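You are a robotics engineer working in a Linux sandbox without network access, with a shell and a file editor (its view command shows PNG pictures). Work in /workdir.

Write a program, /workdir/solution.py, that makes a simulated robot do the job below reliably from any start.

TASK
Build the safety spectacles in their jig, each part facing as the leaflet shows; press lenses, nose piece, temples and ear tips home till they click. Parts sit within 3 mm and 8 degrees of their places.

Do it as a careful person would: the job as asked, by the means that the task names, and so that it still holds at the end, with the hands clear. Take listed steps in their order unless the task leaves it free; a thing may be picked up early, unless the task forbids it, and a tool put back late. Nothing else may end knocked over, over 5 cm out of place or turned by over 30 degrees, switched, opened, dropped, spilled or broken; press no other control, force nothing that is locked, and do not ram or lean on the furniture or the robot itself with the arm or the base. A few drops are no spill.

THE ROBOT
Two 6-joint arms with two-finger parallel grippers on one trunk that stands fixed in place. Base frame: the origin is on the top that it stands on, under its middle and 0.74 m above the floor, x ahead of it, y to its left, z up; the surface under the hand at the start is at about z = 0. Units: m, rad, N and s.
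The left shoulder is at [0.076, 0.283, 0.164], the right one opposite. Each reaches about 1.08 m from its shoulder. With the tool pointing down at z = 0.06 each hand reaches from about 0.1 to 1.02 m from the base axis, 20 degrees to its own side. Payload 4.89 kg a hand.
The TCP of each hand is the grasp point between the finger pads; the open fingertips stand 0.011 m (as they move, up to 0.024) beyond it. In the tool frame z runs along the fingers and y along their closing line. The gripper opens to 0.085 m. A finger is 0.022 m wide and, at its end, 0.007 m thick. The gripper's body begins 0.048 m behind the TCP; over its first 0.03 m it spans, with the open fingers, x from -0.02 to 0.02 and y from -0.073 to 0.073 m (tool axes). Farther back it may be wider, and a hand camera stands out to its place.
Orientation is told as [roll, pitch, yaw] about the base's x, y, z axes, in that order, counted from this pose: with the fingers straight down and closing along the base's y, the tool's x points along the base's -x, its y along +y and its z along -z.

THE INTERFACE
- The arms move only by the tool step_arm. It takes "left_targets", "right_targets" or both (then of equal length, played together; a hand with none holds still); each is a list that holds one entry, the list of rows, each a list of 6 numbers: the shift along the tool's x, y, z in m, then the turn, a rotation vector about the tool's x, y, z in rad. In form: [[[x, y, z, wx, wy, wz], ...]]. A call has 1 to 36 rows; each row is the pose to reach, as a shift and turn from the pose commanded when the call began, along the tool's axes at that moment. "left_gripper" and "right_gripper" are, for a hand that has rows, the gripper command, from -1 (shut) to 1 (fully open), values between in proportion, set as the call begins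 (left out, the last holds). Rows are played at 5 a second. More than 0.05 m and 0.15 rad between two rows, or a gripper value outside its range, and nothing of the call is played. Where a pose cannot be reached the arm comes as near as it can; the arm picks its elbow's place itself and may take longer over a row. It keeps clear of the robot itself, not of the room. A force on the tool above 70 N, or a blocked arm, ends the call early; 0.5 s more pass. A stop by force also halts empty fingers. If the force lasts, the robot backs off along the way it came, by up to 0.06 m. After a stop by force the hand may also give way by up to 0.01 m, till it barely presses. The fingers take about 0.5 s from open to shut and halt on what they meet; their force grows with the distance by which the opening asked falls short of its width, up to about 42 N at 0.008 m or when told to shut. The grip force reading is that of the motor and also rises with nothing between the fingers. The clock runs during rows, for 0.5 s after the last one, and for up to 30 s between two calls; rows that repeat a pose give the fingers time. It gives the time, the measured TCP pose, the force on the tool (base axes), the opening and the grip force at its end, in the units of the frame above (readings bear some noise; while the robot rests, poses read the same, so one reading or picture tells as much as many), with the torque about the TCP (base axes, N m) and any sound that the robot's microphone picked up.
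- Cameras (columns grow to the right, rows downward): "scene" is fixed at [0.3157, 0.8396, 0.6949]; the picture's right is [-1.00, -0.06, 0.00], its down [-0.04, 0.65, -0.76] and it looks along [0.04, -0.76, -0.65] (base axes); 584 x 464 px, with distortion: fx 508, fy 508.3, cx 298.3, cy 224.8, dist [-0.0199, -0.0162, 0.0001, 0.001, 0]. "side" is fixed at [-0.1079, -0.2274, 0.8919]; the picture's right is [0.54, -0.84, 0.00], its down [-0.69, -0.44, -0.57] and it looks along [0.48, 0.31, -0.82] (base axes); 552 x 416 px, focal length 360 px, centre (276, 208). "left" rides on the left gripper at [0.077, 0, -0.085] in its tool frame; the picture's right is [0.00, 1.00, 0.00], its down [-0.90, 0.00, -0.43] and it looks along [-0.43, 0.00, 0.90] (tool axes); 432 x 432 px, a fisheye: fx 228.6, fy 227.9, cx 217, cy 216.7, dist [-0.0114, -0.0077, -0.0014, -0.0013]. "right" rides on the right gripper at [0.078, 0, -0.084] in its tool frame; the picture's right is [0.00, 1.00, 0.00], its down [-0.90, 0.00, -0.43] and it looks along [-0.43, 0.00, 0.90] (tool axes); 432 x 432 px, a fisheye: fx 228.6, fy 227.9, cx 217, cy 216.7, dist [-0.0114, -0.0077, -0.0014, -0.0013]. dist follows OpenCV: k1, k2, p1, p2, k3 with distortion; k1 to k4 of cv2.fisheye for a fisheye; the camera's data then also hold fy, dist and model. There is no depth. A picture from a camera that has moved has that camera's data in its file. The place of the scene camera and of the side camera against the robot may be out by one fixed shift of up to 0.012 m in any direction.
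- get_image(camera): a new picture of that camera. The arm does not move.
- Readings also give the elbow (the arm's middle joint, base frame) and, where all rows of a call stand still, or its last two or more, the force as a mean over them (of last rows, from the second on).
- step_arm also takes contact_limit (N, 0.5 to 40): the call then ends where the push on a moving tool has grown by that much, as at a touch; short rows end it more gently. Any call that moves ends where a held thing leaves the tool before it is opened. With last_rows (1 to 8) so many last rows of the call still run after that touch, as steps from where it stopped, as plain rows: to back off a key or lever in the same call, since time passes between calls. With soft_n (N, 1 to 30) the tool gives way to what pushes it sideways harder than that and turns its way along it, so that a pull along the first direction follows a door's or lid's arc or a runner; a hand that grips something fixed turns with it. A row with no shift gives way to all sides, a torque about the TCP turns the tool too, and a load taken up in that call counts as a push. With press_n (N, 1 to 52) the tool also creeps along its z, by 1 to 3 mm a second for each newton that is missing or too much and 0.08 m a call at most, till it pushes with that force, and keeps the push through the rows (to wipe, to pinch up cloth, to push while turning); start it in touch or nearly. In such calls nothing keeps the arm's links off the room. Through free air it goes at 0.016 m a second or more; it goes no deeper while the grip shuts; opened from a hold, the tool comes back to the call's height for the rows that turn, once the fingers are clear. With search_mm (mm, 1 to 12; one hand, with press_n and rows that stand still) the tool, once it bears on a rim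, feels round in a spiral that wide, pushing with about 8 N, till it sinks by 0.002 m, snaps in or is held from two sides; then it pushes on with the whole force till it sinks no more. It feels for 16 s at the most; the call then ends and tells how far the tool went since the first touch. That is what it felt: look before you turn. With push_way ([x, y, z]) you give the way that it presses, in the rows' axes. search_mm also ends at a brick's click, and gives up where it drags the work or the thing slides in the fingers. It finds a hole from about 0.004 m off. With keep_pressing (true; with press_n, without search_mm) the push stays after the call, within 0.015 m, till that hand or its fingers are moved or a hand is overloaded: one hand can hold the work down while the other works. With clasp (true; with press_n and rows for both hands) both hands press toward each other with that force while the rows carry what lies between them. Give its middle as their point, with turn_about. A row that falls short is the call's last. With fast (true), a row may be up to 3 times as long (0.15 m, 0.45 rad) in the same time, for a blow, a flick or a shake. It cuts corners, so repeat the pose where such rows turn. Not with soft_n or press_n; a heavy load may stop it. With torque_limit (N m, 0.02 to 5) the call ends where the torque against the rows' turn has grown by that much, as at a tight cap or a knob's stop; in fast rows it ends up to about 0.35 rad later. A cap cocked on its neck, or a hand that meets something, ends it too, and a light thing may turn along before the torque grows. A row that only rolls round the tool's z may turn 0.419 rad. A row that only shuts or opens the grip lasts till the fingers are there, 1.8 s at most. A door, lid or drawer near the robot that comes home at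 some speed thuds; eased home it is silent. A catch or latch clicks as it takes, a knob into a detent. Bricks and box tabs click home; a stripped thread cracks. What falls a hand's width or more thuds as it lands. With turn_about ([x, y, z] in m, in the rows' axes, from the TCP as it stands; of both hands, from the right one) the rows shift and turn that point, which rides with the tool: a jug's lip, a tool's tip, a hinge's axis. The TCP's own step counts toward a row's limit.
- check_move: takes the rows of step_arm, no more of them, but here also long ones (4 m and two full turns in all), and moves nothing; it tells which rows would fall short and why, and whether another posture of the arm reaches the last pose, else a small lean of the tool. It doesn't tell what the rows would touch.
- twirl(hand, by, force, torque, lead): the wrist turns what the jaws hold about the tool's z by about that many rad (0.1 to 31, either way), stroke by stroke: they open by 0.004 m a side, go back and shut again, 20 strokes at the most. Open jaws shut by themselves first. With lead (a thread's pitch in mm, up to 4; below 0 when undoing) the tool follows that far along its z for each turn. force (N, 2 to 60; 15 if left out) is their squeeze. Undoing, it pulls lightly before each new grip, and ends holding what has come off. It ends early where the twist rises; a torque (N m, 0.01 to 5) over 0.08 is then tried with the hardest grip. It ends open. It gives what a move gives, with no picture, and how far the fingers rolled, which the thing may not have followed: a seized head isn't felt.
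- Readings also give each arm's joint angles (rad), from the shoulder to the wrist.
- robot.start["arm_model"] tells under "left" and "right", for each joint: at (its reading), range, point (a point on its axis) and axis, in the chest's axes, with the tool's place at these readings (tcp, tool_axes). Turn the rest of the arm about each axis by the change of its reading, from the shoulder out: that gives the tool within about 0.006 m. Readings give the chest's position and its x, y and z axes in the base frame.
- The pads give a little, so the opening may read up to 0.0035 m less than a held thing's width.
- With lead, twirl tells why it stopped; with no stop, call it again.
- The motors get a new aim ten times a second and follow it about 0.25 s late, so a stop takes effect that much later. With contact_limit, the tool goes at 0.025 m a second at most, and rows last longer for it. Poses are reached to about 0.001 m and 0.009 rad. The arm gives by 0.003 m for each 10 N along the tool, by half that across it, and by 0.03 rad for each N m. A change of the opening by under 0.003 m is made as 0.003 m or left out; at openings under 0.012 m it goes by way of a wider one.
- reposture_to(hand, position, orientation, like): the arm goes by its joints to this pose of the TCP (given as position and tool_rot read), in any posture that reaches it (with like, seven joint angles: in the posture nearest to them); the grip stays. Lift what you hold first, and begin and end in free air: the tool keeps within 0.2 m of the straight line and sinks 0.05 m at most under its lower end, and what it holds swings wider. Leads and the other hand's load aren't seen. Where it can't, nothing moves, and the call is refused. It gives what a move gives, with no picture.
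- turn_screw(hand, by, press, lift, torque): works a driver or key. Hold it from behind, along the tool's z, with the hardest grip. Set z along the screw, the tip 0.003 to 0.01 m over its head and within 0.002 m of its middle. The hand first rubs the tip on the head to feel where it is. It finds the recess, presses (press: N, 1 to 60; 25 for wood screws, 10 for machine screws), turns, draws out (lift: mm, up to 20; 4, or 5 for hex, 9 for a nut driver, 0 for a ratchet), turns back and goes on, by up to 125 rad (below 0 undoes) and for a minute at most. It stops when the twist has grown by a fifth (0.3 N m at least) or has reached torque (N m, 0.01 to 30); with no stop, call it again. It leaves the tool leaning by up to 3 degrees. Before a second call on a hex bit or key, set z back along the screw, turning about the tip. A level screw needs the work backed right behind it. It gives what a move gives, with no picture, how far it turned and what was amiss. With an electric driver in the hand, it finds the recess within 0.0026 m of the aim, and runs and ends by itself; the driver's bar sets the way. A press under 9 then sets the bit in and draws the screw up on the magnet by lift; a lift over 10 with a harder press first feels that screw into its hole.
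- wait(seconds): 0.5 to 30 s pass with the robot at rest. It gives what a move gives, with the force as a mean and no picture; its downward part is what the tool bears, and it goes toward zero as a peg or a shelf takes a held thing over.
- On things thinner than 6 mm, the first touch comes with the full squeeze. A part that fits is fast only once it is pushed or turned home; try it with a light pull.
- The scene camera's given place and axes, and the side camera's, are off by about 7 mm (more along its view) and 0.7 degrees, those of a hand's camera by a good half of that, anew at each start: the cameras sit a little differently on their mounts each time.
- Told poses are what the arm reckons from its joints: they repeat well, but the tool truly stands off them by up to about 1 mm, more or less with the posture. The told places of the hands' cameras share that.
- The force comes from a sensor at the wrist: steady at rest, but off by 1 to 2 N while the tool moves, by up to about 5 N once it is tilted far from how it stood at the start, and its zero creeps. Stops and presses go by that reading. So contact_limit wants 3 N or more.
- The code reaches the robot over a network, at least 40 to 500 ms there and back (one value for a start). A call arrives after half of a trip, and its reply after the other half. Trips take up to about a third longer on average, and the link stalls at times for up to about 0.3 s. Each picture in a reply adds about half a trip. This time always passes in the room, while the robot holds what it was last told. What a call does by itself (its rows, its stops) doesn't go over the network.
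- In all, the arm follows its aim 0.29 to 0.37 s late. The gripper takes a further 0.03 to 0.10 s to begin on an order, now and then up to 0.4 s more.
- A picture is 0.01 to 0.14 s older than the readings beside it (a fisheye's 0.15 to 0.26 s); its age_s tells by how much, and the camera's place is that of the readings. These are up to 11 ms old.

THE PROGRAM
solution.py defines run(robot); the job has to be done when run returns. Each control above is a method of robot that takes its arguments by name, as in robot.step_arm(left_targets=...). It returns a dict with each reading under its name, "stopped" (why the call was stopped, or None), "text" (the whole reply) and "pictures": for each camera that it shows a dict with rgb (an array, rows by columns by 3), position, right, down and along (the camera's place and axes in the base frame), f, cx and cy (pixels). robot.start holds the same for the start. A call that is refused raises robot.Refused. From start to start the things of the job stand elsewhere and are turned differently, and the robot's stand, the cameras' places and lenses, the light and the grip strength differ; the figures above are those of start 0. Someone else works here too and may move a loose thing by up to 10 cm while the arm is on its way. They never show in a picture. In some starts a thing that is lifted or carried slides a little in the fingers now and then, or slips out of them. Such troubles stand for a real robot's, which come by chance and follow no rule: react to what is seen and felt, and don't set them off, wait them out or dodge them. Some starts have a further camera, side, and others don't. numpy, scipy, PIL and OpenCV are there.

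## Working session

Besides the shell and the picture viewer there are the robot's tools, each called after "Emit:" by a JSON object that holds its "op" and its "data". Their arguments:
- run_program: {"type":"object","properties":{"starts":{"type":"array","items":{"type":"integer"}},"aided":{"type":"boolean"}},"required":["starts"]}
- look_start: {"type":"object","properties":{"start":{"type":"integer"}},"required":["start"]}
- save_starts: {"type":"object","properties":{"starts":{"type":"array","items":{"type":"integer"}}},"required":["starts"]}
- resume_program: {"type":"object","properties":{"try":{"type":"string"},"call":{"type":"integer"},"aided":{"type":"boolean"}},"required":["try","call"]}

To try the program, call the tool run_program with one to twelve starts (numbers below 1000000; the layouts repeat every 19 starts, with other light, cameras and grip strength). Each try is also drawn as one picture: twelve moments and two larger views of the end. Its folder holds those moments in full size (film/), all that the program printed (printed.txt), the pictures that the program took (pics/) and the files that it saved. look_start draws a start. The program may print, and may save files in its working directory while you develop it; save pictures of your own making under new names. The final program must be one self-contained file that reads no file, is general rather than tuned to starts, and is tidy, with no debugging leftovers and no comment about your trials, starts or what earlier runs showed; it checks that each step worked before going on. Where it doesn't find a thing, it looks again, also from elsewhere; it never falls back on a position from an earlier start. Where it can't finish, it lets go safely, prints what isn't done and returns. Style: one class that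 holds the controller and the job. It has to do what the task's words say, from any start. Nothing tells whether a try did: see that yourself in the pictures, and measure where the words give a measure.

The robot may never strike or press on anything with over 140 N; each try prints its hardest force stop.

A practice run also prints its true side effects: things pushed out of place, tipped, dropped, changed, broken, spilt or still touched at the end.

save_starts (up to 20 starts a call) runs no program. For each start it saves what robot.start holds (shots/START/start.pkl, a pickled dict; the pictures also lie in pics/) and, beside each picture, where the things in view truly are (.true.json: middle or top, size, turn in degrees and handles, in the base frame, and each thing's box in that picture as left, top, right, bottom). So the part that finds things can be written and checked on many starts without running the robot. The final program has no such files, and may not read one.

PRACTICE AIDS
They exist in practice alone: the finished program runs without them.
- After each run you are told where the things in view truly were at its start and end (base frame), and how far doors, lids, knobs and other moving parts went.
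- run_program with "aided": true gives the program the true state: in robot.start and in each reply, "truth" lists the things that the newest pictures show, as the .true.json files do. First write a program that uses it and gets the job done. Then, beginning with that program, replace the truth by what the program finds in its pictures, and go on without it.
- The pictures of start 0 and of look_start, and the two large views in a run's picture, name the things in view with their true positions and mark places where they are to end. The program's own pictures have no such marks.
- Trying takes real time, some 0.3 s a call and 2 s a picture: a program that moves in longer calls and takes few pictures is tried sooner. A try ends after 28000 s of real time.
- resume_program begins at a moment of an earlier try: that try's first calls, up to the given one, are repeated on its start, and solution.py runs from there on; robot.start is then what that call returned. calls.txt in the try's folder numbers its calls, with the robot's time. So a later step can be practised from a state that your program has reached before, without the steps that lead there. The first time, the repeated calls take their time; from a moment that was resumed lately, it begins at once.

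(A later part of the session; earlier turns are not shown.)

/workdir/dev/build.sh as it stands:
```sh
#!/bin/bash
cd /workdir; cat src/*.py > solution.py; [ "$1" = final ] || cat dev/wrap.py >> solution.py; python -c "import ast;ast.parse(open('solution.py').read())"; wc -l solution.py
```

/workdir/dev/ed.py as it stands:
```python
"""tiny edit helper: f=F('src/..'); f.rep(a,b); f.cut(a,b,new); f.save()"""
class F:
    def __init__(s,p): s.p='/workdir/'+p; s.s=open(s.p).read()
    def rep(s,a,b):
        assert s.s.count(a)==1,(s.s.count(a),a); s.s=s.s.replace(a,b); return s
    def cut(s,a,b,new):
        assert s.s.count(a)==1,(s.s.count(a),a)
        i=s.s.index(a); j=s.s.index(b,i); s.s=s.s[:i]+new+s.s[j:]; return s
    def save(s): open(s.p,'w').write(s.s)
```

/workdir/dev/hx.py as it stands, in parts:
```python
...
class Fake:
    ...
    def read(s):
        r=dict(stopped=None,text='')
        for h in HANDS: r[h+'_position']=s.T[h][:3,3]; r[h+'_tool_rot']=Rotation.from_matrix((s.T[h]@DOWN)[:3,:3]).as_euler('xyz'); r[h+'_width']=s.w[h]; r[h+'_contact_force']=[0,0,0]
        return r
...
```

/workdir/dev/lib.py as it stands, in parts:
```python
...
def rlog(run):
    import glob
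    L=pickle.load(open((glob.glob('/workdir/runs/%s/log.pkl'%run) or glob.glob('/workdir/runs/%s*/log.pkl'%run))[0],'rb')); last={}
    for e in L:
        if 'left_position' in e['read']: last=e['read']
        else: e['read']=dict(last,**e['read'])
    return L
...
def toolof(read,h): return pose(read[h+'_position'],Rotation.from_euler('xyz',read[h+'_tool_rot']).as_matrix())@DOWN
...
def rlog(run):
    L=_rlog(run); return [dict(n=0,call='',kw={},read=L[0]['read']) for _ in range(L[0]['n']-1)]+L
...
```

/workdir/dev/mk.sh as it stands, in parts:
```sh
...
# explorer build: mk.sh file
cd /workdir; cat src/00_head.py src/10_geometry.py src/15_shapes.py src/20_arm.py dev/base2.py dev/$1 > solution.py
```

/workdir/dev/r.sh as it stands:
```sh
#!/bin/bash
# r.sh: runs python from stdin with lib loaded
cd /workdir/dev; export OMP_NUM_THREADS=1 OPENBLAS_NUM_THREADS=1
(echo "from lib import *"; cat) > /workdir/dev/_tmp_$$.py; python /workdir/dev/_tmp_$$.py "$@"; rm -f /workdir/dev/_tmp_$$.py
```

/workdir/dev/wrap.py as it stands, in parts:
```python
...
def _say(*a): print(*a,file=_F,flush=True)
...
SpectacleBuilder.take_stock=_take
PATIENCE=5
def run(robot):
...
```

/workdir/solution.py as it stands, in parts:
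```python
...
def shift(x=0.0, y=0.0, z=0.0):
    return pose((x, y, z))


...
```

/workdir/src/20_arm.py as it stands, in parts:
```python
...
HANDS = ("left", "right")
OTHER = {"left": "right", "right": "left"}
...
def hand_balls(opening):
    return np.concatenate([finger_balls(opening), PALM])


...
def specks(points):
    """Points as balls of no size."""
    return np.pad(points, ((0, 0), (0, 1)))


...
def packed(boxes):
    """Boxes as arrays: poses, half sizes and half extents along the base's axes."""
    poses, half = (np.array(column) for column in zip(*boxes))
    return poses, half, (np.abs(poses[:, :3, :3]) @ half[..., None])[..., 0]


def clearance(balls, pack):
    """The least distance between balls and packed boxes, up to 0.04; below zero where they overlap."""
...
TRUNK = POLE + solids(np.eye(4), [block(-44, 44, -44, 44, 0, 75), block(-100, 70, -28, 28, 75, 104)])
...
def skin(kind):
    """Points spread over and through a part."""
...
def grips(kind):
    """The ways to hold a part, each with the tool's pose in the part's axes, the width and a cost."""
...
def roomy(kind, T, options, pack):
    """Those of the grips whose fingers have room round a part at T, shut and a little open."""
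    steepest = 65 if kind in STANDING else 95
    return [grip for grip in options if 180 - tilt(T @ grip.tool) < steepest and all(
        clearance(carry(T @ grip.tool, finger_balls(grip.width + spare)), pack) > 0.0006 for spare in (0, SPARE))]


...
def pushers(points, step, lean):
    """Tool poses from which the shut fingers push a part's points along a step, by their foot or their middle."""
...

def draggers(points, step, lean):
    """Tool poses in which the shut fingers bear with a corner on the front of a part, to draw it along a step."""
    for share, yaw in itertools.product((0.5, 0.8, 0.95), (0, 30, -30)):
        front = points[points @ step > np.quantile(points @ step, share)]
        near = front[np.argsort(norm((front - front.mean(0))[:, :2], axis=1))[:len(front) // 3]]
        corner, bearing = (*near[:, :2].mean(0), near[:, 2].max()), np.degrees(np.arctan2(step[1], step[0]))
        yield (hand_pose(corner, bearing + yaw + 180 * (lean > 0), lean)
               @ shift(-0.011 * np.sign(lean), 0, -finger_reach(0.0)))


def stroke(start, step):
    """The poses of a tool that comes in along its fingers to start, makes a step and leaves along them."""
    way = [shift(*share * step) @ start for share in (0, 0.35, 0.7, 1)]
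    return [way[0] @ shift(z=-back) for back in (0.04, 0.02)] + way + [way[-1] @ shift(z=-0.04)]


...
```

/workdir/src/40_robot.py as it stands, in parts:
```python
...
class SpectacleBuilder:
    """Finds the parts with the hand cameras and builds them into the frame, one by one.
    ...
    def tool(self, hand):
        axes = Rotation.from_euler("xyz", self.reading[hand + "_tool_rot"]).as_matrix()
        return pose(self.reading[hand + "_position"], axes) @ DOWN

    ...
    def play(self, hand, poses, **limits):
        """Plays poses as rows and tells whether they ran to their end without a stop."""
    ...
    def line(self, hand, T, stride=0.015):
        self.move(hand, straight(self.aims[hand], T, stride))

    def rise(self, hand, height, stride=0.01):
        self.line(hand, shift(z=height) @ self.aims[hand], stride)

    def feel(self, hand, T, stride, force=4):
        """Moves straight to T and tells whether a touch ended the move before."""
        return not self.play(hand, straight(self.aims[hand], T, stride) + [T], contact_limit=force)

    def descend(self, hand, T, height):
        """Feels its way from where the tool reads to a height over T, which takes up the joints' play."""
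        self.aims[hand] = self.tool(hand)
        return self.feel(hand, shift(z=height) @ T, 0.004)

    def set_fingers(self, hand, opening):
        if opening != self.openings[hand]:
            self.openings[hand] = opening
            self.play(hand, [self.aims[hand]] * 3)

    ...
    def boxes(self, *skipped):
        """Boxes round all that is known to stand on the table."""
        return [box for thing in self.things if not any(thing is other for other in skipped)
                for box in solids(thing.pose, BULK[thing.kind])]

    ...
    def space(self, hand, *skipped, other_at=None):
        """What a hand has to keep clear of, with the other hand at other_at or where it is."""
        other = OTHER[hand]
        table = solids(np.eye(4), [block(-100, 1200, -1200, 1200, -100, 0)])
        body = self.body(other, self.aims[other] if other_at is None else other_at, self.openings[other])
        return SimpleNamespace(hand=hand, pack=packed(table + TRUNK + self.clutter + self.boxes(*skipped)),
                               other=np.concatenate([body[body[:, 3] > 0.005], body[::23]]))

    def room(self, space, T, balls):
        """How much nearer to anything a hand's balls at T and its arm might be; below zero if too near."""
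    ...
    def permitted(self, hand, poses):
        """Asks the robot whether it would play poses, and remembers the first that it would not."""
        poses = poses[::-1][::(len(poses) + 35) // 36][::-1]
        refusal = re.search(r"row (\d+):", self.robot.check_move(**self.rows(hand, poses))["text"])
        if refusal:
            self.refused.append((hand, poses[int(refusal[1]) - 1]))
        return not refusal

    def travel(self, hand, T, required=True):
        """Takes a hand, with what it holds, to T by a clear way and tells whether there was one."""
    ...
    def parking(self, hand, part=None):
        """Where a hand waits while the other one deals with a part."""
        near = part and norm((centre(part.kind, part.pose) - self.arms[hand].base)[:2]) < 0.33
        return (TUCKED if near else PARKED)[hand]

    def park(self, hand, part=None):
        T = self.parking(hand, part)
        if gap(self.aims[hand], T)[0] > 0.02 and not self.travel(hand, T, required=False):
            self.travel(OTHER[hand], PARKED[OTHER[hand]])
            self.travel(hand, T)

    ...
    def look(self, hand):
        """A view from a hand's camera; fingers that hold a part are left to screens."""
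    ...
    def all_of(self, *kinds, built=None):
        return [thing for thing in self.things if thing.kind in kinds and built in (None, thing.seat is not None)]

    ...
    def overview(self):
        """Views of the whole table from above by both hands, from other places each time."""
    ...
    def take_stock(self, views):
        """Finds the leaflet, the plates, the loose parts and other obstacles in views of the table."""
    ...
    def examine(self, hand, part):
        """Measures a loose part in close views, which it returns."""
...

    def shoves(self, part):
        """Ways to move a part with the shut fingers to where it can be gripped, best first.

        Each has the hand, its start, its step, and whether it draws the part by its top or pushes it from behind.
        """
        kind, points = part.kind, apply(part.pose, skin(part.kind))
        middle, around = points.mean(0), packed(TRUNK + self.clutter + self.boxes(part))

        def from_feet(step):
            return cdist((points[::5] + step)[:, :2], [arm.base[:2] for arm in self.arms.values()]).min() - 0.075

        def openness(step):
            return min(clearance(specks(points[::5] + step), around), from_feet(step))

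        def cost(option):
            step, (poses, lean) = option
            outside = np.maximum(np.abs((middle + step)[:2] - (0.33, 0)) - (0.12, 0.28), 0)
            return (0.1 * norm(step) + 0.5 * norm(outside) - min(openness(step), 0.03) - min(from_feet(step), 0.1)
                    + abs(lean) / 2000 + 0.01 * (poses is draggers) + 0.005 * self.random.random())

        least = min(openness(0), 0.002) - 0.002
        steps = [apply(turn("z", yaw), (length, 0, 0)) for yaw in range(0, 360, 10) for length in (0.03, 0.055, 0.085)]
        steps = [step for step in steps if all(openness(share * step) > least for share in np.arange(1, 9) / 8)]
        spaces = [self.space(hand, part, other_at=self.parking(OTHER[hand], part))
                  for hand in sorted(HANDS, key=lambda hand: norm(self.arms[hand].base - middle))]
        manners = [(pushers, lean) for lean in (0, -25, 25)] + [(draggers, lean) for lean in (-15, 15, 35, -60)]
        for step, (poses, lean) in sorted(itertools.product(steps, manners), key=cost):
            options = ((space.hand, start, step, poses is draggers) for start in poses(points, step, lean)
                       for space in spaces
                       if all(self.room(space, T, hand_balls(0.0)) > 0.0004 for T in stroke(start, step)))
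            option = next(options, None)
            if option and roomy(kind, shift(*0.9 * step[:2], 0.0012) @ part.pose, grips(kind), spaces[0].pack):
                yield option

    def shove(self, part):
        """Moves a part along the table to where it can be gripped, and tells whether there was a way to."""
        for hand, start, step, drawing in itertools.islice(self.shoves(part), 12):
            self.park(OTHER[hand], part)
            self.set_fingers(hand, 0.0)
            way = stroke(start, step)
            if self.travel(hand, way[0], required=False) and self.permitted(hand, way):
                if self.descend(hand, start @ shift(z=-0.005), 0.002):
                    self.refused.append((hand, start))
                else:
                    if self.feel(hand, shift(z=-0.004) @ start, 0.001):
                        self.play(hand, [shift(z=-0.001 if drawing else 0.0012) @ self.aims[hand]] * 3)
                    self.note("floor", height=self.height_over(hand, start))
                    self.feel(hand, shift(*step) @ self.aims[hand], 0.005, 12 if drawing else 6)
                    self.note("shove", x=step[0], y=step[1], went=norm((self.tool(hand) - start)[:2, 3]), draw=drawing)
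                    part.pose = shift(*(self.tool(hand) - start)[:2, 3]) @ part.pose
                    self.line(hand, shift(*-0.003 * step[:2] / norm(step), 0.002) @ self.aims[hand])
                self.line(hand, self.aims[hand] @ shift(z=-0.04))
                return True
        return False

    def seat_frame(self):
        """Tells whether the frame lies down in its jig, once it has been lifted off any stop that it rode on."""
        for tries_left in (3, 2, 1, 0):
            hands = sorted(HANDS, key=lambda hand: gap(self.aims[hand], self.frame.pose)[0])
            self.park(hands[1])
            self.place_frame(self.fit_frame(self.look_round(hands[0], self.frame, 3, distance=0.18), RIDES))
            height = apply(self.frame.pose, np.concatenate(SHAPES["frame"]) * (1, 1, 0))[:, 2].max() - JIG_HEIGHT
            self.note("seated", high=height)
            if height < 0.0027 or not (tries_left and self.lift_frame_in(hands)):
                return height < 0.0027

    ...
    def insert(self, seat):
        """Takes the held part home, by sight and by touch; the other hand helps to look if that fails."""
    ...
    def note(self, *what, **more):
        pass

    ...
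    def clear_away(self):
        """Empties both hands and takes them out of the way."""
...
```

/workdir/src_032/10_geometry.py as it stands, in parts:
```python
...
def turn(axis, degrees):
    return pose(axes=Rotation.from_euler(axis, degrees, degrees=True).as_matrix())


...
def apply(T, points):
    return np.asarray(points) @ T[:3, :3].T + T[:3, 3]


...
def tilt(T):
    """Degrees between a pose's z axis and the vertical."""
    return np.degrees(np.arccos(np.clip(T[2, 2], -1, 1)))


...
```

```bash
cd /workdir; grep -v stock runs/038_start142/notes.txt | cut -c1-200 | head -20; cd dev; ./r.sh <<'E'
L=rlog('038_start142')
for e in L[586:596]+L[668:680]:
    T=toolof(e['read'],'right'); v=T[:3,3]-(.06,-.42,0)
    if T[2,3]<.06: print(e['n'],e['call'],P3(T),np.round(e['read']['right_contact_force'],1),[(x['centre'],x['yaw'],x['tilt']) for x in e['read'].get('truth') or [] if x['name']=='side shield' and x['centre'][1]<-.1],e['read'].get('stopped'))
E
```

```text
  589 floor height -4.0 
  590 shove x 0.0 y 85.0 went 84.9 draw 1000.0 
  608 trouble #### the side shield is not where it was seen 
  650 frame sup 0.81 n 1358 moved [0.7, 0.6, -0.4, 6.1, 1.3, 0.5]  
  650 seated high 0.1 
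  669 floor height -3.6 
  670 shove x 0.0 y 85.0 went 85.0 draw 1000.0 
  691 trouble #### the side shield is not where it was seen 
588 step_arm ([126.5, -317.5, 38.2], np.float64(90.1), np.float64(145.1)) [ 0.3 -0.3  0.2] [([0.12, -0.34, 0.005], -104.0, 90)] None
589 step_arm ([126.8, -320.3, 28.1], np.float64(90.1), np.float64(145.1)) [-0.1 -0.7  0.6] [([0.12, -0.34, 0.004], -110.0, 90)] None
590 step_arm ([126.5, -235.5, 28.3], np.float64(90.1), np.float64(145.0)) [-0.1 -1.2  0.1] [([0.12, -0.34, 0.004], -110.0, 90)] None
591 step_arm ([126.0, -238.0, 30.1], np.float64(90.1), np.float64(145.0)) [ 0.1 -0.7  0. ] [([0.12, -0.34, 0.004], -110.0, 90)] None
595 step_arm ([120.1, -266.5, 59.6], np.float64(89.9), np.float64(147.0)) [ 0.8 -0.4  0.2] [([0.12, -0.34, 0.004], -110.0, 90)] None
596 get_image ([120.1, -266.5, 59.6], np.float64(89.9), np.float64(147.0)) [ 0.8 -0.4  0.2] [([0.12, -0.34, 0.004], -110.0, 90)] None
669 step_arm ([127.8, -320.3, 28.3], np.float64(90.3), np.float64(145.0)) [-0.2 -0.5  0.7] [([0.12, -0.34, 0.004], -110.0, 90)] None
670 step_arm ([128.2, -234.9, 28.0], np.float64(90.3), np.float64(145.0)) [-0.2 -1.1 -0.4] [([0.12, -0.34, 0.004], -110.0, 90)] None
671 step_arm ([128.8, -237.9, 29.6], np.float64(90.3), np.float64(145.0)) [ 0.  -0.9 -0.2] [([0.12, -0.34, 0.004], -110.0, 90)] None
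```

```bash
cd /workdir; python - <<'E'
import sys; sys.path.insert(0,'dev')
from ed import F
F('src/40_robot.py').rep("if self.feel(hand, shift(z=-0.004) @ start, 0.001):\n                        self.play(hand, [shift(z=-0.001 if","if self.feel(hand, shift(z=-0.012 if drawing else -0.003) @ start, 0.001):\n                        self.play(hand, [shift(z=-0.001 if").save()
E
cd dev; STALE=False python resume.py 035_start142 573; sed -i 's/^PATIENCE=5/PATIENCE=3/' ../solution.py
```

```text
2114 solution.py
[('lens', True), ('lens', True), ('nose piece', True), ('temple', True), ('temple', True), ('side shield', True), ('ear tip', False), ('ear tip', False), ('side shield', False)]
```

Emit:
{"op": "resume_program", "data": {"try": "035_start142", "call": 573, "aided": true}}

```text
start 142: the program ran to its end; ended at 2152 s after 448 calls; force stops 0; side effects: none; picture: runs/039_start142/film.png
truly, at the start (base frame, m): side shield middle [0.383, 0.103, 0.017], turned 71.0 degrees; side shield middle [0.216, -0.307, 0.029], turned 111.0 degrees; nose piece middle [0.375, -0.101, 0.006], turned 78.0 degrees; safety lens middle [0.334, 0.267, 0.025], turned -86.0 degrees; safety frame temple middle [0.182, -0.225, 0.066], turned -52.0 degrees; ear tip middle [0.251, -0.323, 0.034], turned -52.0 degrees; safety lens middle [0.34, 0.177, 0.025], turned -86.0 degrees; safety frame temple middle [0.238, -0.181, 0.066], turned -52.0 degrees; ear tip middle [0.308, -0.279, 0.034], turned -52.0 degrees; leaflet middle [0.596, 0.0, 0.133], turned -88.0 degrees; sealed poly bag box middle [0.68, -0.52, 0.035], turned -93.0 degrees; safety frame front middle [0.3, 0.0, 0.03], turned -90.0 degrees; lens rest middle [0.307, 0.22, 0.011], turned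 -86.0 degrees
truly, at the end (base frame, m): side shield middle [0.297, 0.066, 0.051], turned -89.0 degrees; side shield middle [0.121, -0.343, 0.004], turned -110.0 degrees; nose piece middle [0.301, 0.0, 0.035], turned -89.0 degrees; safety lens middle [0.3, 0.033, 0.031], turned -89.0 degrees; safety frame temple middle [0.308, 0.067, 0.088], turned -89.0 degrees; ear tip middle [0.251, -0.322, 0.034], turned -51.0 degrees; safety lens middle [0.3, -0.033, 0.031], turned -89.0 degrees; safety frame temple middle [0.31, -0.066, 0.088], turned -89.0 degrees; ear tip middle [0.307, -0.277, 0.034], turned -51.0 degrees; sealed screw box middle [0.67, 0.524, 0.105], turned -86.0 degrees; steel test ball middle [0.32, 0.39, 0.012], turned -76.0 degrees; odds tin middle [0.32, 0.39, 0.009], turned -76.0 degrees; sealed screw box middle [0.67, 0.53, 0.035], turned -93.0 degrees
truly, parts that move: safety frame bench lamp switch turns from 0 (shut) to 20 (open) degrees: 20 at the start, 20 to 20 on the way, 20 at the end
the side shield is not where it was seen
no grip takes the side shield to its seat
the side shield is not where it was seen
not done: side shield, ear tip, ear tip, frame flat in its jig
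END built 6 calls 1021 sim 2152 real 1986 cpu 1153
```

```bash
cd /workdir; grep -v stock runs/039_start142/notes.txt | grep -E "floor|shove|trouble" | cut -c1-100 | head -12; cd dev; ./r.sh <<'E'
L=rlog('039_start142'); k=0
for e in L[586:]:
    T=toolof(e['read'],'right')
    if T[2,3]<.033 and e['call']=='step_arm' and k<14: k+=1; print(e['n'],P3(T)[0],np.round(e['read']['right_contact_force'],1),[(x['centre'],x['yaw'],x['tilt']) for x in e['read'].get('truth') or [] if x['name']=='side shield' and x['centre'][1]<-.1],(e['read'].get('stopped') or '')[:20])
E
```

```text
  590 floor height -5.8 
  591 shove x 0.0 y 85.0 went 86.4 draw 1000.0 
  609 trouble #### the side shield is not where it was seen 
  671 floor height -5.7 
  672 shove x 0.0 y 85.0 went 50.0 draw 1000.0 
  703 floor height -5.5 
  704 shove x 0.0 y 85.0 went 86.2 draw 1000.0 
  746 floor height -4.1 
  747 shove x 0.0 y 85.0 went 85.6 draw 1000.0 
  772 floor height -3.5 
  773 shove x 0.0 y 85.0 went 84.8 draw 1000.0 
  815 floor height -5.6 
589 [126.3, -318.9, 26.7] [ 0.2 -0.6  0.9] [([0.12, -0.34, 0.004], -102.0, 91)] stopped in row 15 (r
590 [126.3, -318.7, 26.3] [ 0.2 -0.1  2.8] [([0.12, -0.34, 0.004], -93.0, 93)] 
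591 [125.8, -234.1, 25.8] [ 0.2 -1.1  0. ] [([0.12, -0.34, 0.004], -110.0, 90)] 
592 [126.1, -237.1, 27.8] [ 0.5 -0.7  0.6] [([0.12, -0.34, 0.004], -110.0, 90)] 
670 [129.3, -318.3, 26.0] [ 0.2 -0.3  0.9] [([0.12, -0.34, 0.004], -95.0, 93)] stopped in row 14 (r
671 [129.3, -318.7, 25.6] [-0.5  0.9  3.2] [([0.12, -0.341, 0.004], -102.0, 91)] 
672 [128.9, -270.2, 25.7] [-0.5  0.   1. ] [([0.12, -0.341, 0.004], -109.0, 90)] stopped in row 13 (r
673 [129.2, -272.6, 26.9] [ 0.2 -0.3  0.2] [([0.12, -0.341, 0.004], -109.0, 90)] 
702 [127.8, -319.6, 26.3] [ 0.1 -0.4  0.3] [([0.12, -0.341, 0.004], -102.0, 91)] stopped in row 14 (r
703 [127.9, -319.5, 25.8] [-0.1 -0.2  2.6] [([0.12, -0.341, 0.004], -90.0, 94)] 
704 [127.9, -234.6, 25.8] [-0.2 -1.1  0.5] [([0.121, -0.342, 0.004], -110.0, 90)] 
705 [128.3, -237.8, 27.6] [-0.3 -1.1  0. ] [([0.121, -0.342, 0.004], -110.0, 90)] 
745 [128.2, -319.3, 25.7] [-0.2 -0.4  1.3] [([0.121, -0.342, 0.004], -92.0, 94)] stopped in row 14 (r
746 [128.2, -319.1, 25.5] [-0.7 -1.   4.2] [([0.12, -0.342, 0.004], -91.0, 94)] 
```

```bash
cd /workdir/dev; cat > xdrag.py <<'E'

# dev: drag a flat shield in the open in several manners
def _build(self):
    part=max(self.all_of('side shield',built=False),key=lambda p:tilt(p.pose))
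    for lean,step in ((15,(.04,0,0)),(35,(0,-.04,0)),(-60,(.04,0,0)),(35,(0,.04,0)),(-15,(-.04,0,0))):
        try:
            self.examine('left',part); _say('BEFORE',lean,step,[(x['centre'],x['yaw'],x['tilt']) for x in self.robot.truth if x['name']=='side shield' and x['tilt']>45])
            pts=apply(part.pose,skin(part.kind)); sp=self.space('left',part); st=np.array(step,float)
            self.shoves=lambda p:(('left',T,st,True) for T in draggers(pts,st,lean) if all(self.room(sp,U,hand_balls(0.0))>0.0004 for U in stroke(T,st)))
            _say(self.shove(part)); self.look('left'); _say('AFTER',[(x['centre'],x['yaw'],x['tilt']) for x in self.robot.truth if x['name']=='side shield' and x['tilt']>45])
        except RuntimeError as e:
            _say('ERR',e); self.clear_away(); self.take_stock(self.overview()); part=max(self.all_of('side shield',built=False),key=lambda p:tilt(p.pose))
SpectacleBuilder.build=_build
E
STALE=False python resume.py 035_start137 61 xdrag.py; sed -n 58,64p ../runs/035_start137/calls.txt; grep stock ../runs/035_start137/notes.txt | cut -c1-20
```

```text
2114 solution.py
[('lens', False), ('lens', False), ('ear tip', False), ('ear tip', False), ('nose piece', False), ('temple', False), ('temple', False), ('side shield', False), ('side shield', False)]
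58 120.3 s step_arm
59 120.3 s get_image
60 120.6 s check_move
61 125.3 s step_arm
62 129.9 s step_arm
63 130.0 s get_image
64 130.2 s check_move
31 stock lens 0.92 [
66 stock lens 0.80 [
```

```bash
cd /workdir/dev; STALE=False python resume.py 035_start137 66 xdrag.py
```

```text
2114 solution.py
[('lens', False), ('lens', False), ('ear tip', False), ('ear tip', False), ('nose piece', False), ('temple', False), ('temple', False), ('side shield', False), ('side shield', False)]
```

Emit:
{"op": "resume_program", "data": {"try": "035_start137", "call": 66, "aided": true}}

```text
start 137: the program ran to its end; ended at 245 s after 71 calls; force stops 0; side effects: none; picture: runs/040_start137/film.png
truly, at the start (base frame, m): side shield middle [0.174, 0.228, 0.005], turned 139.0 degrees; side shield middle [0.266, -0.137, 0.017], turned 1.0 degrees; nose piece middle [0.42, 0.379, 0.006], turned 163.0 degrees; safety lens middle [0.259, 0.379, 0.025], turned -94.0 degrees; safety frame temple middle [0.131, -0.114, 0.066], turned -67.0 degrees; ear tip middle [0.173, -0.227, 0.034], turned -67.0 degrees; safety lens middle [0.252, 0.289, 0.025], turned -94.0 degrees; safety frame temple middle [0.197, -0.086, 0.066], turned -67.0 degrees; ear tip middle [0.239, -0.199, 0.034], turned -67.0 degrees; leaflet middle [0.532, 0.065, 0.133], turned -96.0 degrees; sealed screw box middle [0.57, 0.624, 0.105], turned -86.0 degrees; sealed screw box middle [0.57, 0.63, 0.035], turned -93.0 degrees; steel test ball middle [0.194, 0.492, 0.012], turned -75.0 degrees; odds tin middle [0.194, 0.492, 0.009], turned -75.0 degrees
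truly, at the end (base frame, m): side shield middle [0.174, 0.228, 0.005], turned 139.0 degrees; side shield middle [0.266, -0.137, 0.017], turned 1.0 degrees; nose piece middle [0.42, 0.379, 0.006], turned 163.0 degrees; safety lens middle [0.259, 0.379, 0.025], turned -94.0 degrees; safety frame temple middle [0.131, -0.114, 0.066], turned -67.0 degrees; ear tip middle [0.173, -0.227, 0.034], turned -67.0 degrees; safety lens middle [0.252, 0.289, 0.025], turned -94.0 degrees; safety frame temple middle [0.197, -0.086, 0.066], turned -67.0 degrees; ear tip middle [0.239, -0.199, 0.034], turned -67.0 degrees; lens rest middle [0.226, 0.336, 0.011], turned -94.0 degrees; safety frame front middle [0.2, 0.1, 0.03], turned -90.0 degrees; steel test ball middle [0.194, 0.492, 0.012], turned -75.0 degrees; odds tin middle [0.194, 0.492, 0.009], turned -75.0 degrees; leaflet middle [0.532, 0.065, 0.133], turned -96.0 degrees; sealed poly bag box middle [0.58, -0.42, 0.035], turned -93.0 degrees; temple holder middle [0.185, -0.156, 0.015], turned -67.0 degrees
END built 0 calls 137 sim 244 real 90 cpu 6
```

```bash
cd /workdir; grep -v -E "stock|MOVED" runs/040_start137/notes.txt | cut -c1-140 | head -40
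```

```text
BEFORE 15 (0.04, 0, 0) [([0.174, 0.228, 0.005], 139.0, 90)]
  87 floor height -0.4 
  88 shove x 40.0 y 0.0 went 41.2 draw 1000.0 
True
AFTER [([0.174, 0.228, 0.005], 139.0, 90)]
BEFORE 35 (0, -0.04, 0) [([0.174, 0.228, 0.005], 139.0, 90)]
False
AFTER [([0.174, 0.228, 0.005], 139.0, 90)]
BEFORE -60 (0.04, 0, 0) [([0.174, 0.228, 0.005], 139.0, 90)]
False
AFTER [([0.174, 0.228, 0.005], 139.0, 90)]
BEFORE 35 (0, 0.04, 0) [([0.174, 0.228, 0.005], 139.0, 90)]
False
AFTER [([0.174, 0.228, 0.005], 139.0, 90)]
BEFORE -15 (-0.04, 0, 0) [([0.174, 0.228, 0.005], 139.0, 90)]
False
AFTER [([0.174, 0.228, 0.005], 139.0, 90)]
```

```bash
cd /workdir; python - <<'E'
import sys; sys.path.insert(0,'dev')
from ed import F
s=open('src/20_arm.py').read()
a=s.index('def draggers('); b=s.index('def stroke(')
open('src/20_arm.py','w').write(s[:a]+s[b:])
s=open('src/40_robot.py').read()
a=s.index('    def shoves(self, part):'); b=s.index('    def seat_frame(self):')
s=s[:a]+'''    def shoves(self, part):
        """Ways to push a part with the shut fingers to where it can be gripped, best first: hand, start and step."""
        kind, points = part.kind, apply(part.pose, skin(part.kind))
        middle, around = points.mean(0), packed(TRUNK + self.clutter + self.boxes(part))

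        def from_feet(step):
            return cdist((points[::5] + step)[:, :2], [arm.base[:2] for arm in self.arms.values()]).min() - 0.075

        def openness(step):
            return min(clearance(specks(points[::5] + step), around), from_feet(step))

        def cost(option):
            step, lean = option
            outside = np.maximum(np.abs((middle + step)[:2] - (0.33, 0)) - (0.12, 0.28), 0)
            return (0.1 * norm(step) + 0.5 * norm(outside) - min(openness(step), 0.03) - min(from_feet(step), 0.1)
                    + abs(lean) / 2000 + 0.005 * self.random.random())

        least = min(openness(0), 0.002) - 0.002
        steps = [apply(turn("z", yaw), (length, 0, 0)) for yaw in range(0, 360, 10) for length in (0.03, 0.055, 0.085)]
        steps = [step for step in steps if all(openness(share * step) > least for share in np.arange(1, 9) / 8)]
        spaces = [self.space(hand, part, other_at=self.parking(OTHER[hand], part))
                  for hand in sorted(HANDS, key=lambda hand: norm(self.arms[hand].base - middle))]
        for step, lean in sorted(itertools.product(steps, (0, -25, 25, 45, -60)), key=cost):
            options = ((space.hand, start, step) for start in pushers(points, step, lean) for space in spaces
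                       if all(self.room(space, T, hand_balls(0.0)) > 0.0004 for T in stroke(start, step)))
            option = next(options, None)
            if option and roomy(kind, shift(*0.9 * step[:2], 0.0012) @ part.pose, grips(kind), spaces[0].pack):
                yield option

    def shove(self, part):
        """Pushes a part to where it can be gripped, and tells whether there was a way to."""
        for hand, start, step in itertools.islice(self.shoves(part), 8):
            self.park(OTHER[hand], part)
            self.set_fingers(hand, 0.0)
            way = stroke(start, step)
            if self.travel(hand, way[0], required=False) and self.permitted(hand, way):
                if self.descend(hand, start @ shift(z=-0.004), 0.001):
                    self.refused.append((hand, start))
                else:
                    if self.feel(hand, shift(z=-0.003) @ start, 0.001):
                        self.rise(hand, 0.0012)
                    self.feel(hand, shift(*step) @ self.aims[hand], 0.005, 6)
                    self.note("shove", x=step[0], y=step[1], went=norm((self.tool(hand) - start)[:2, 3]))
                    part.pose = shift(*(self.tool(hand) - start)[:2, 3]) @ part.pose
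                    self.line(hand, shift(*-0.003 * step / norm(step)) @ self.aims[hand])
                self.line(hand, self.aims[hand] @ shift(z=-0.04))
                return True
        return False

'''+s[b:]
open('src/40_robot.py','w').write(s)
E
dev/build.sh; cat dev/hx.py | cut -c1-220 | head -70; grep -E "trouble|stock" runs/035_start151/notes.txt | cut -c1-420
```

```text
2098 solution.py
"""kinematic harness: hx.py layouts... (rN = random variant)"""
from lib import *
from truth import truth
import os
VERB=os.environ.get('V')
class Fake:
    Refused=KeyError
    def __init__(s):
        s.T={'left':hand_pose((.6,.35,.35)),'right':hand_pose((.55,-.14,.35))}; s.w={h:.085 for h in HANDS}; s.rows=0; s.calls=0
        s.start=dict(s.read(),arm_model=ARM); s.start['chest position']=[0,0,.164]
    def read(s):
        r=dict(stopped=None,text='')
        for h in HANDS: r[h+'_position']=s.T[h][:3,3]; r[h+'_tool_rot']=Rotation.from_matrix((s.T[h]@DOWN)[:3,:3]).as_euler('xyz'); r[h+'_width']=s.w[h]; r[h+'_contact_force']=[0,0,0]
        return r
    def step_arm(s,**k):
        h='left' if 'left_targets' in k else 'right'; rows=k[h+'_targets'][0]; s.T[h]=s.T[h]@twist(np.array(rows[-1])); s.rows+=len(rows); s.calls+=1
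        s.w[h]=(k[h+'_gripper']+1)/2*WIDEST
        if s.w[h]<1e-6: s.w[h]=s.b.curw
        return s.read()
    def check_move(s,**k): s.calls+=1; return dict(text='')
def layout(i):
    T=truth(i); g=lambda n:[t for t in T if t['name']==n]; out=[]
    f=g('safety frame front'); c=f[0]['centre'] if f else np.add(g('sealed poly bag box')[0]['centre'],[-.38,.52,0])
    F=shift(c[0],c[1],.026)@turn('z',-90); out+=[('frame',F),('jig',F@shift(z=-.026))]
    l=g('leaflet')[0]; out.append(('leaflet',pose([*l['centre'][:2],0])@turn('z',l['yaw'])@shift(y=-.095)@turn('x',-27)))
    for n,k,loc in (('safety lens','lens rest',(0,.031)),('safety frame temple','holder',(-.06,.002))):
        ts=g(n); m=np.mean([t['centre'] for t in ts],0); out.append((k,pose([*m[:2],0])@turn('z',ts[0]['yaw'])@shift(-loc[0],-loc[1])))
    for n in ('safety lens','safety frame temple','ear tip','nose piece','side shield'):
        for t in g(n):
            k=NM.get(n,n); P=truepose(t)
            if k=='side shield' and t['tilt']>45: P=turn('z',t['yaw'])@turn('y',90); P[:3,3]=np.array([*t['centre'][:2],.0046])-centre(k,P)
            if k=='nose piece': P=truepose(dict(t,tilt=15,centre=[*t['centre'][:2],.0062]))
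            out.append((k,P))
    return out
def randomise(out,seed,kinds=('side shield','nose piece'),lying=0.15):
    rg=np.random.default_rng(seed); keep=[o for o in out if o[0] not in kinds]
    for k,_ in [o for o in out if o[0] in kinds]:
        while True:
            rest=RESTS[k][rg.integers(1,len(RESTS[k]))] if (rg.random()<lying and (k!='nose piece' or lying>.5)) or k in('temple','ear tip') else RESTS[k][0]
            P=turn('z',rg.uniform(-180,180))@rest; p=np.array([rg.uniform(.1,.46),rg.uniform(-.35,.3),0]); P[:3,3]=(p-centre(k,P))*[1,1,0]; P=shift(z=-apply(P,skin(k))[:,2].min())@P
            pk=packed(TRUNK+[b for kk,T in keep for b in solids(T,BULK[kk])])
            if clearance(np.pad(apply(P,skin(k)),((0,0),(0,1))),pk)>.004 and min(norm((p-a.base)[:2]) for a in ARMS.values())>.14: keep.append((k,P)); break
    return keep
class B(SpectacleBuilder):
    curw=0.01
    def note(s,tag,a=None,part=None,**m):
        if tag=='plan': s.curw=a.width; s.out.append('%s%s%s%d/%d%s'%(part.kind[:4],':',a.hand[0],180-tilt(part.pose@a.tool),180-tilt(a.end@a.tool),'' if a.building else '(VIA)')+('^' if getattr(a,'short',0) else ''))
        if tag=='shove' and VERB: print('   shove',m)
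        if tag=='trouble': s.out.append('####'+str(a)); s.bad+=1
        if VERB and tag in('plan','trouble'): print('   ',s.out[-1],part and P3(part.pose),'%.1f'%(time.time()-s.t0))
        if s.bad>1: raise StopIteration
    def look(s,hand): s.pics+=1; return SimpleNamespace(camera=s.aims[hand]@pose(CAMERA),hand=hand)
    def get_bearings(s):
        s.overview()
        for k,T in s.lay: s.add(k,T)
        s.frame,s.jig=s.things[:2]; s.clutter=[]; s.clutter=s.backdrop() if hasattr(s,'backdrop') else []
        for h in HANDS[::-1]: s.park(OTHER[h]); s.look_round(h,s.frame,4,distance=.125)
    def take_stock(s,v): pass
    def search(s,kind,views,low,high,step,skipped=None):
        if len(views)<2: s.out.append('views%d'%len(views))
        return [(1.,skipped.pose)] if len(views)>1 else []
    def refine(s,*a): pass
    def shove(s,part,w):
        r=SpectacleBuilder.shove(s,part,w); s.out.append("SHOVE%d"%r); return r
    def fit_frame(s,v,st=None):
        if len(v)<(3 if st else 1): s.out.append('fviews%d'%len(v))
        return s.frame.pose
    def fit_held(s,*a,**k): return SimpleNamespace(pose=s.held.part.pose,support=1.,count=100)
    def press(s,*a,**k): s.snapped=True; return True
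    def feel(s,hand,T,stride,force=4): s.play(hand,straight(s.aims[hand],T,stride)); return False
31 stock lens 0.91 [-1.7, 0.3, -1.6] y0 t4 | lens 0.88 [-1.3, -0.0, -2.0] y179 t3 | ear  0.93 [-1.7, -1.4, -0.3] y0 t0 | ear  0.87 [-1.4, -1.6, -0.3] y0 t0 | nose 0.41 [-0.9, 0.8, 4.4] y57 t76 | temp 0.72 [-1.2, -2.1, 0.4] y0 t0 | temp 0.72 [-1.5, -2.1, 0.4] y0 t0 | side 0.80 [-1.4, -1.6, -1.1] y1 t2 | side 0.50 [91.2, 185.9, 7.8] y-147 t4 clutter 15
61 stock lens 0.87 [-1.1, -0.3, -0.8] y-179 t1 | lens 0.82 [-1.4, 0.3, -1.4] y1 t2 | ear  0.92 [-1.8, -1.4, -0.3] y-1 t0 | ear  0.82 [-1.6, -1.7, -0.3] y0 t0 | nose 0.73 [-0.8, -0.3, -0.1] y0 t2 | temp 0.69 [-1.3, -1.6, 0.5] y0 t0 | temp 0.67 [-1.0, -1.9, 0.4] y0 t0 | side 0.76 [-0.5, -1.1, 0.0] y2 t1 | side 0.45 [91.2, 185.9, 7.8] y-147 t4 clutter 22
  352 trouble #### the side shield is not where it was seen 
383 stock ear  0.91 [-1.2, -1.6, -0.5] y0 t0 | ear  0.84 [-1.8, -1.0, -0.6] y0 t0 | side 0.44 [-0.3, -0.8, 0.8] y7 t6 clutter 22
```

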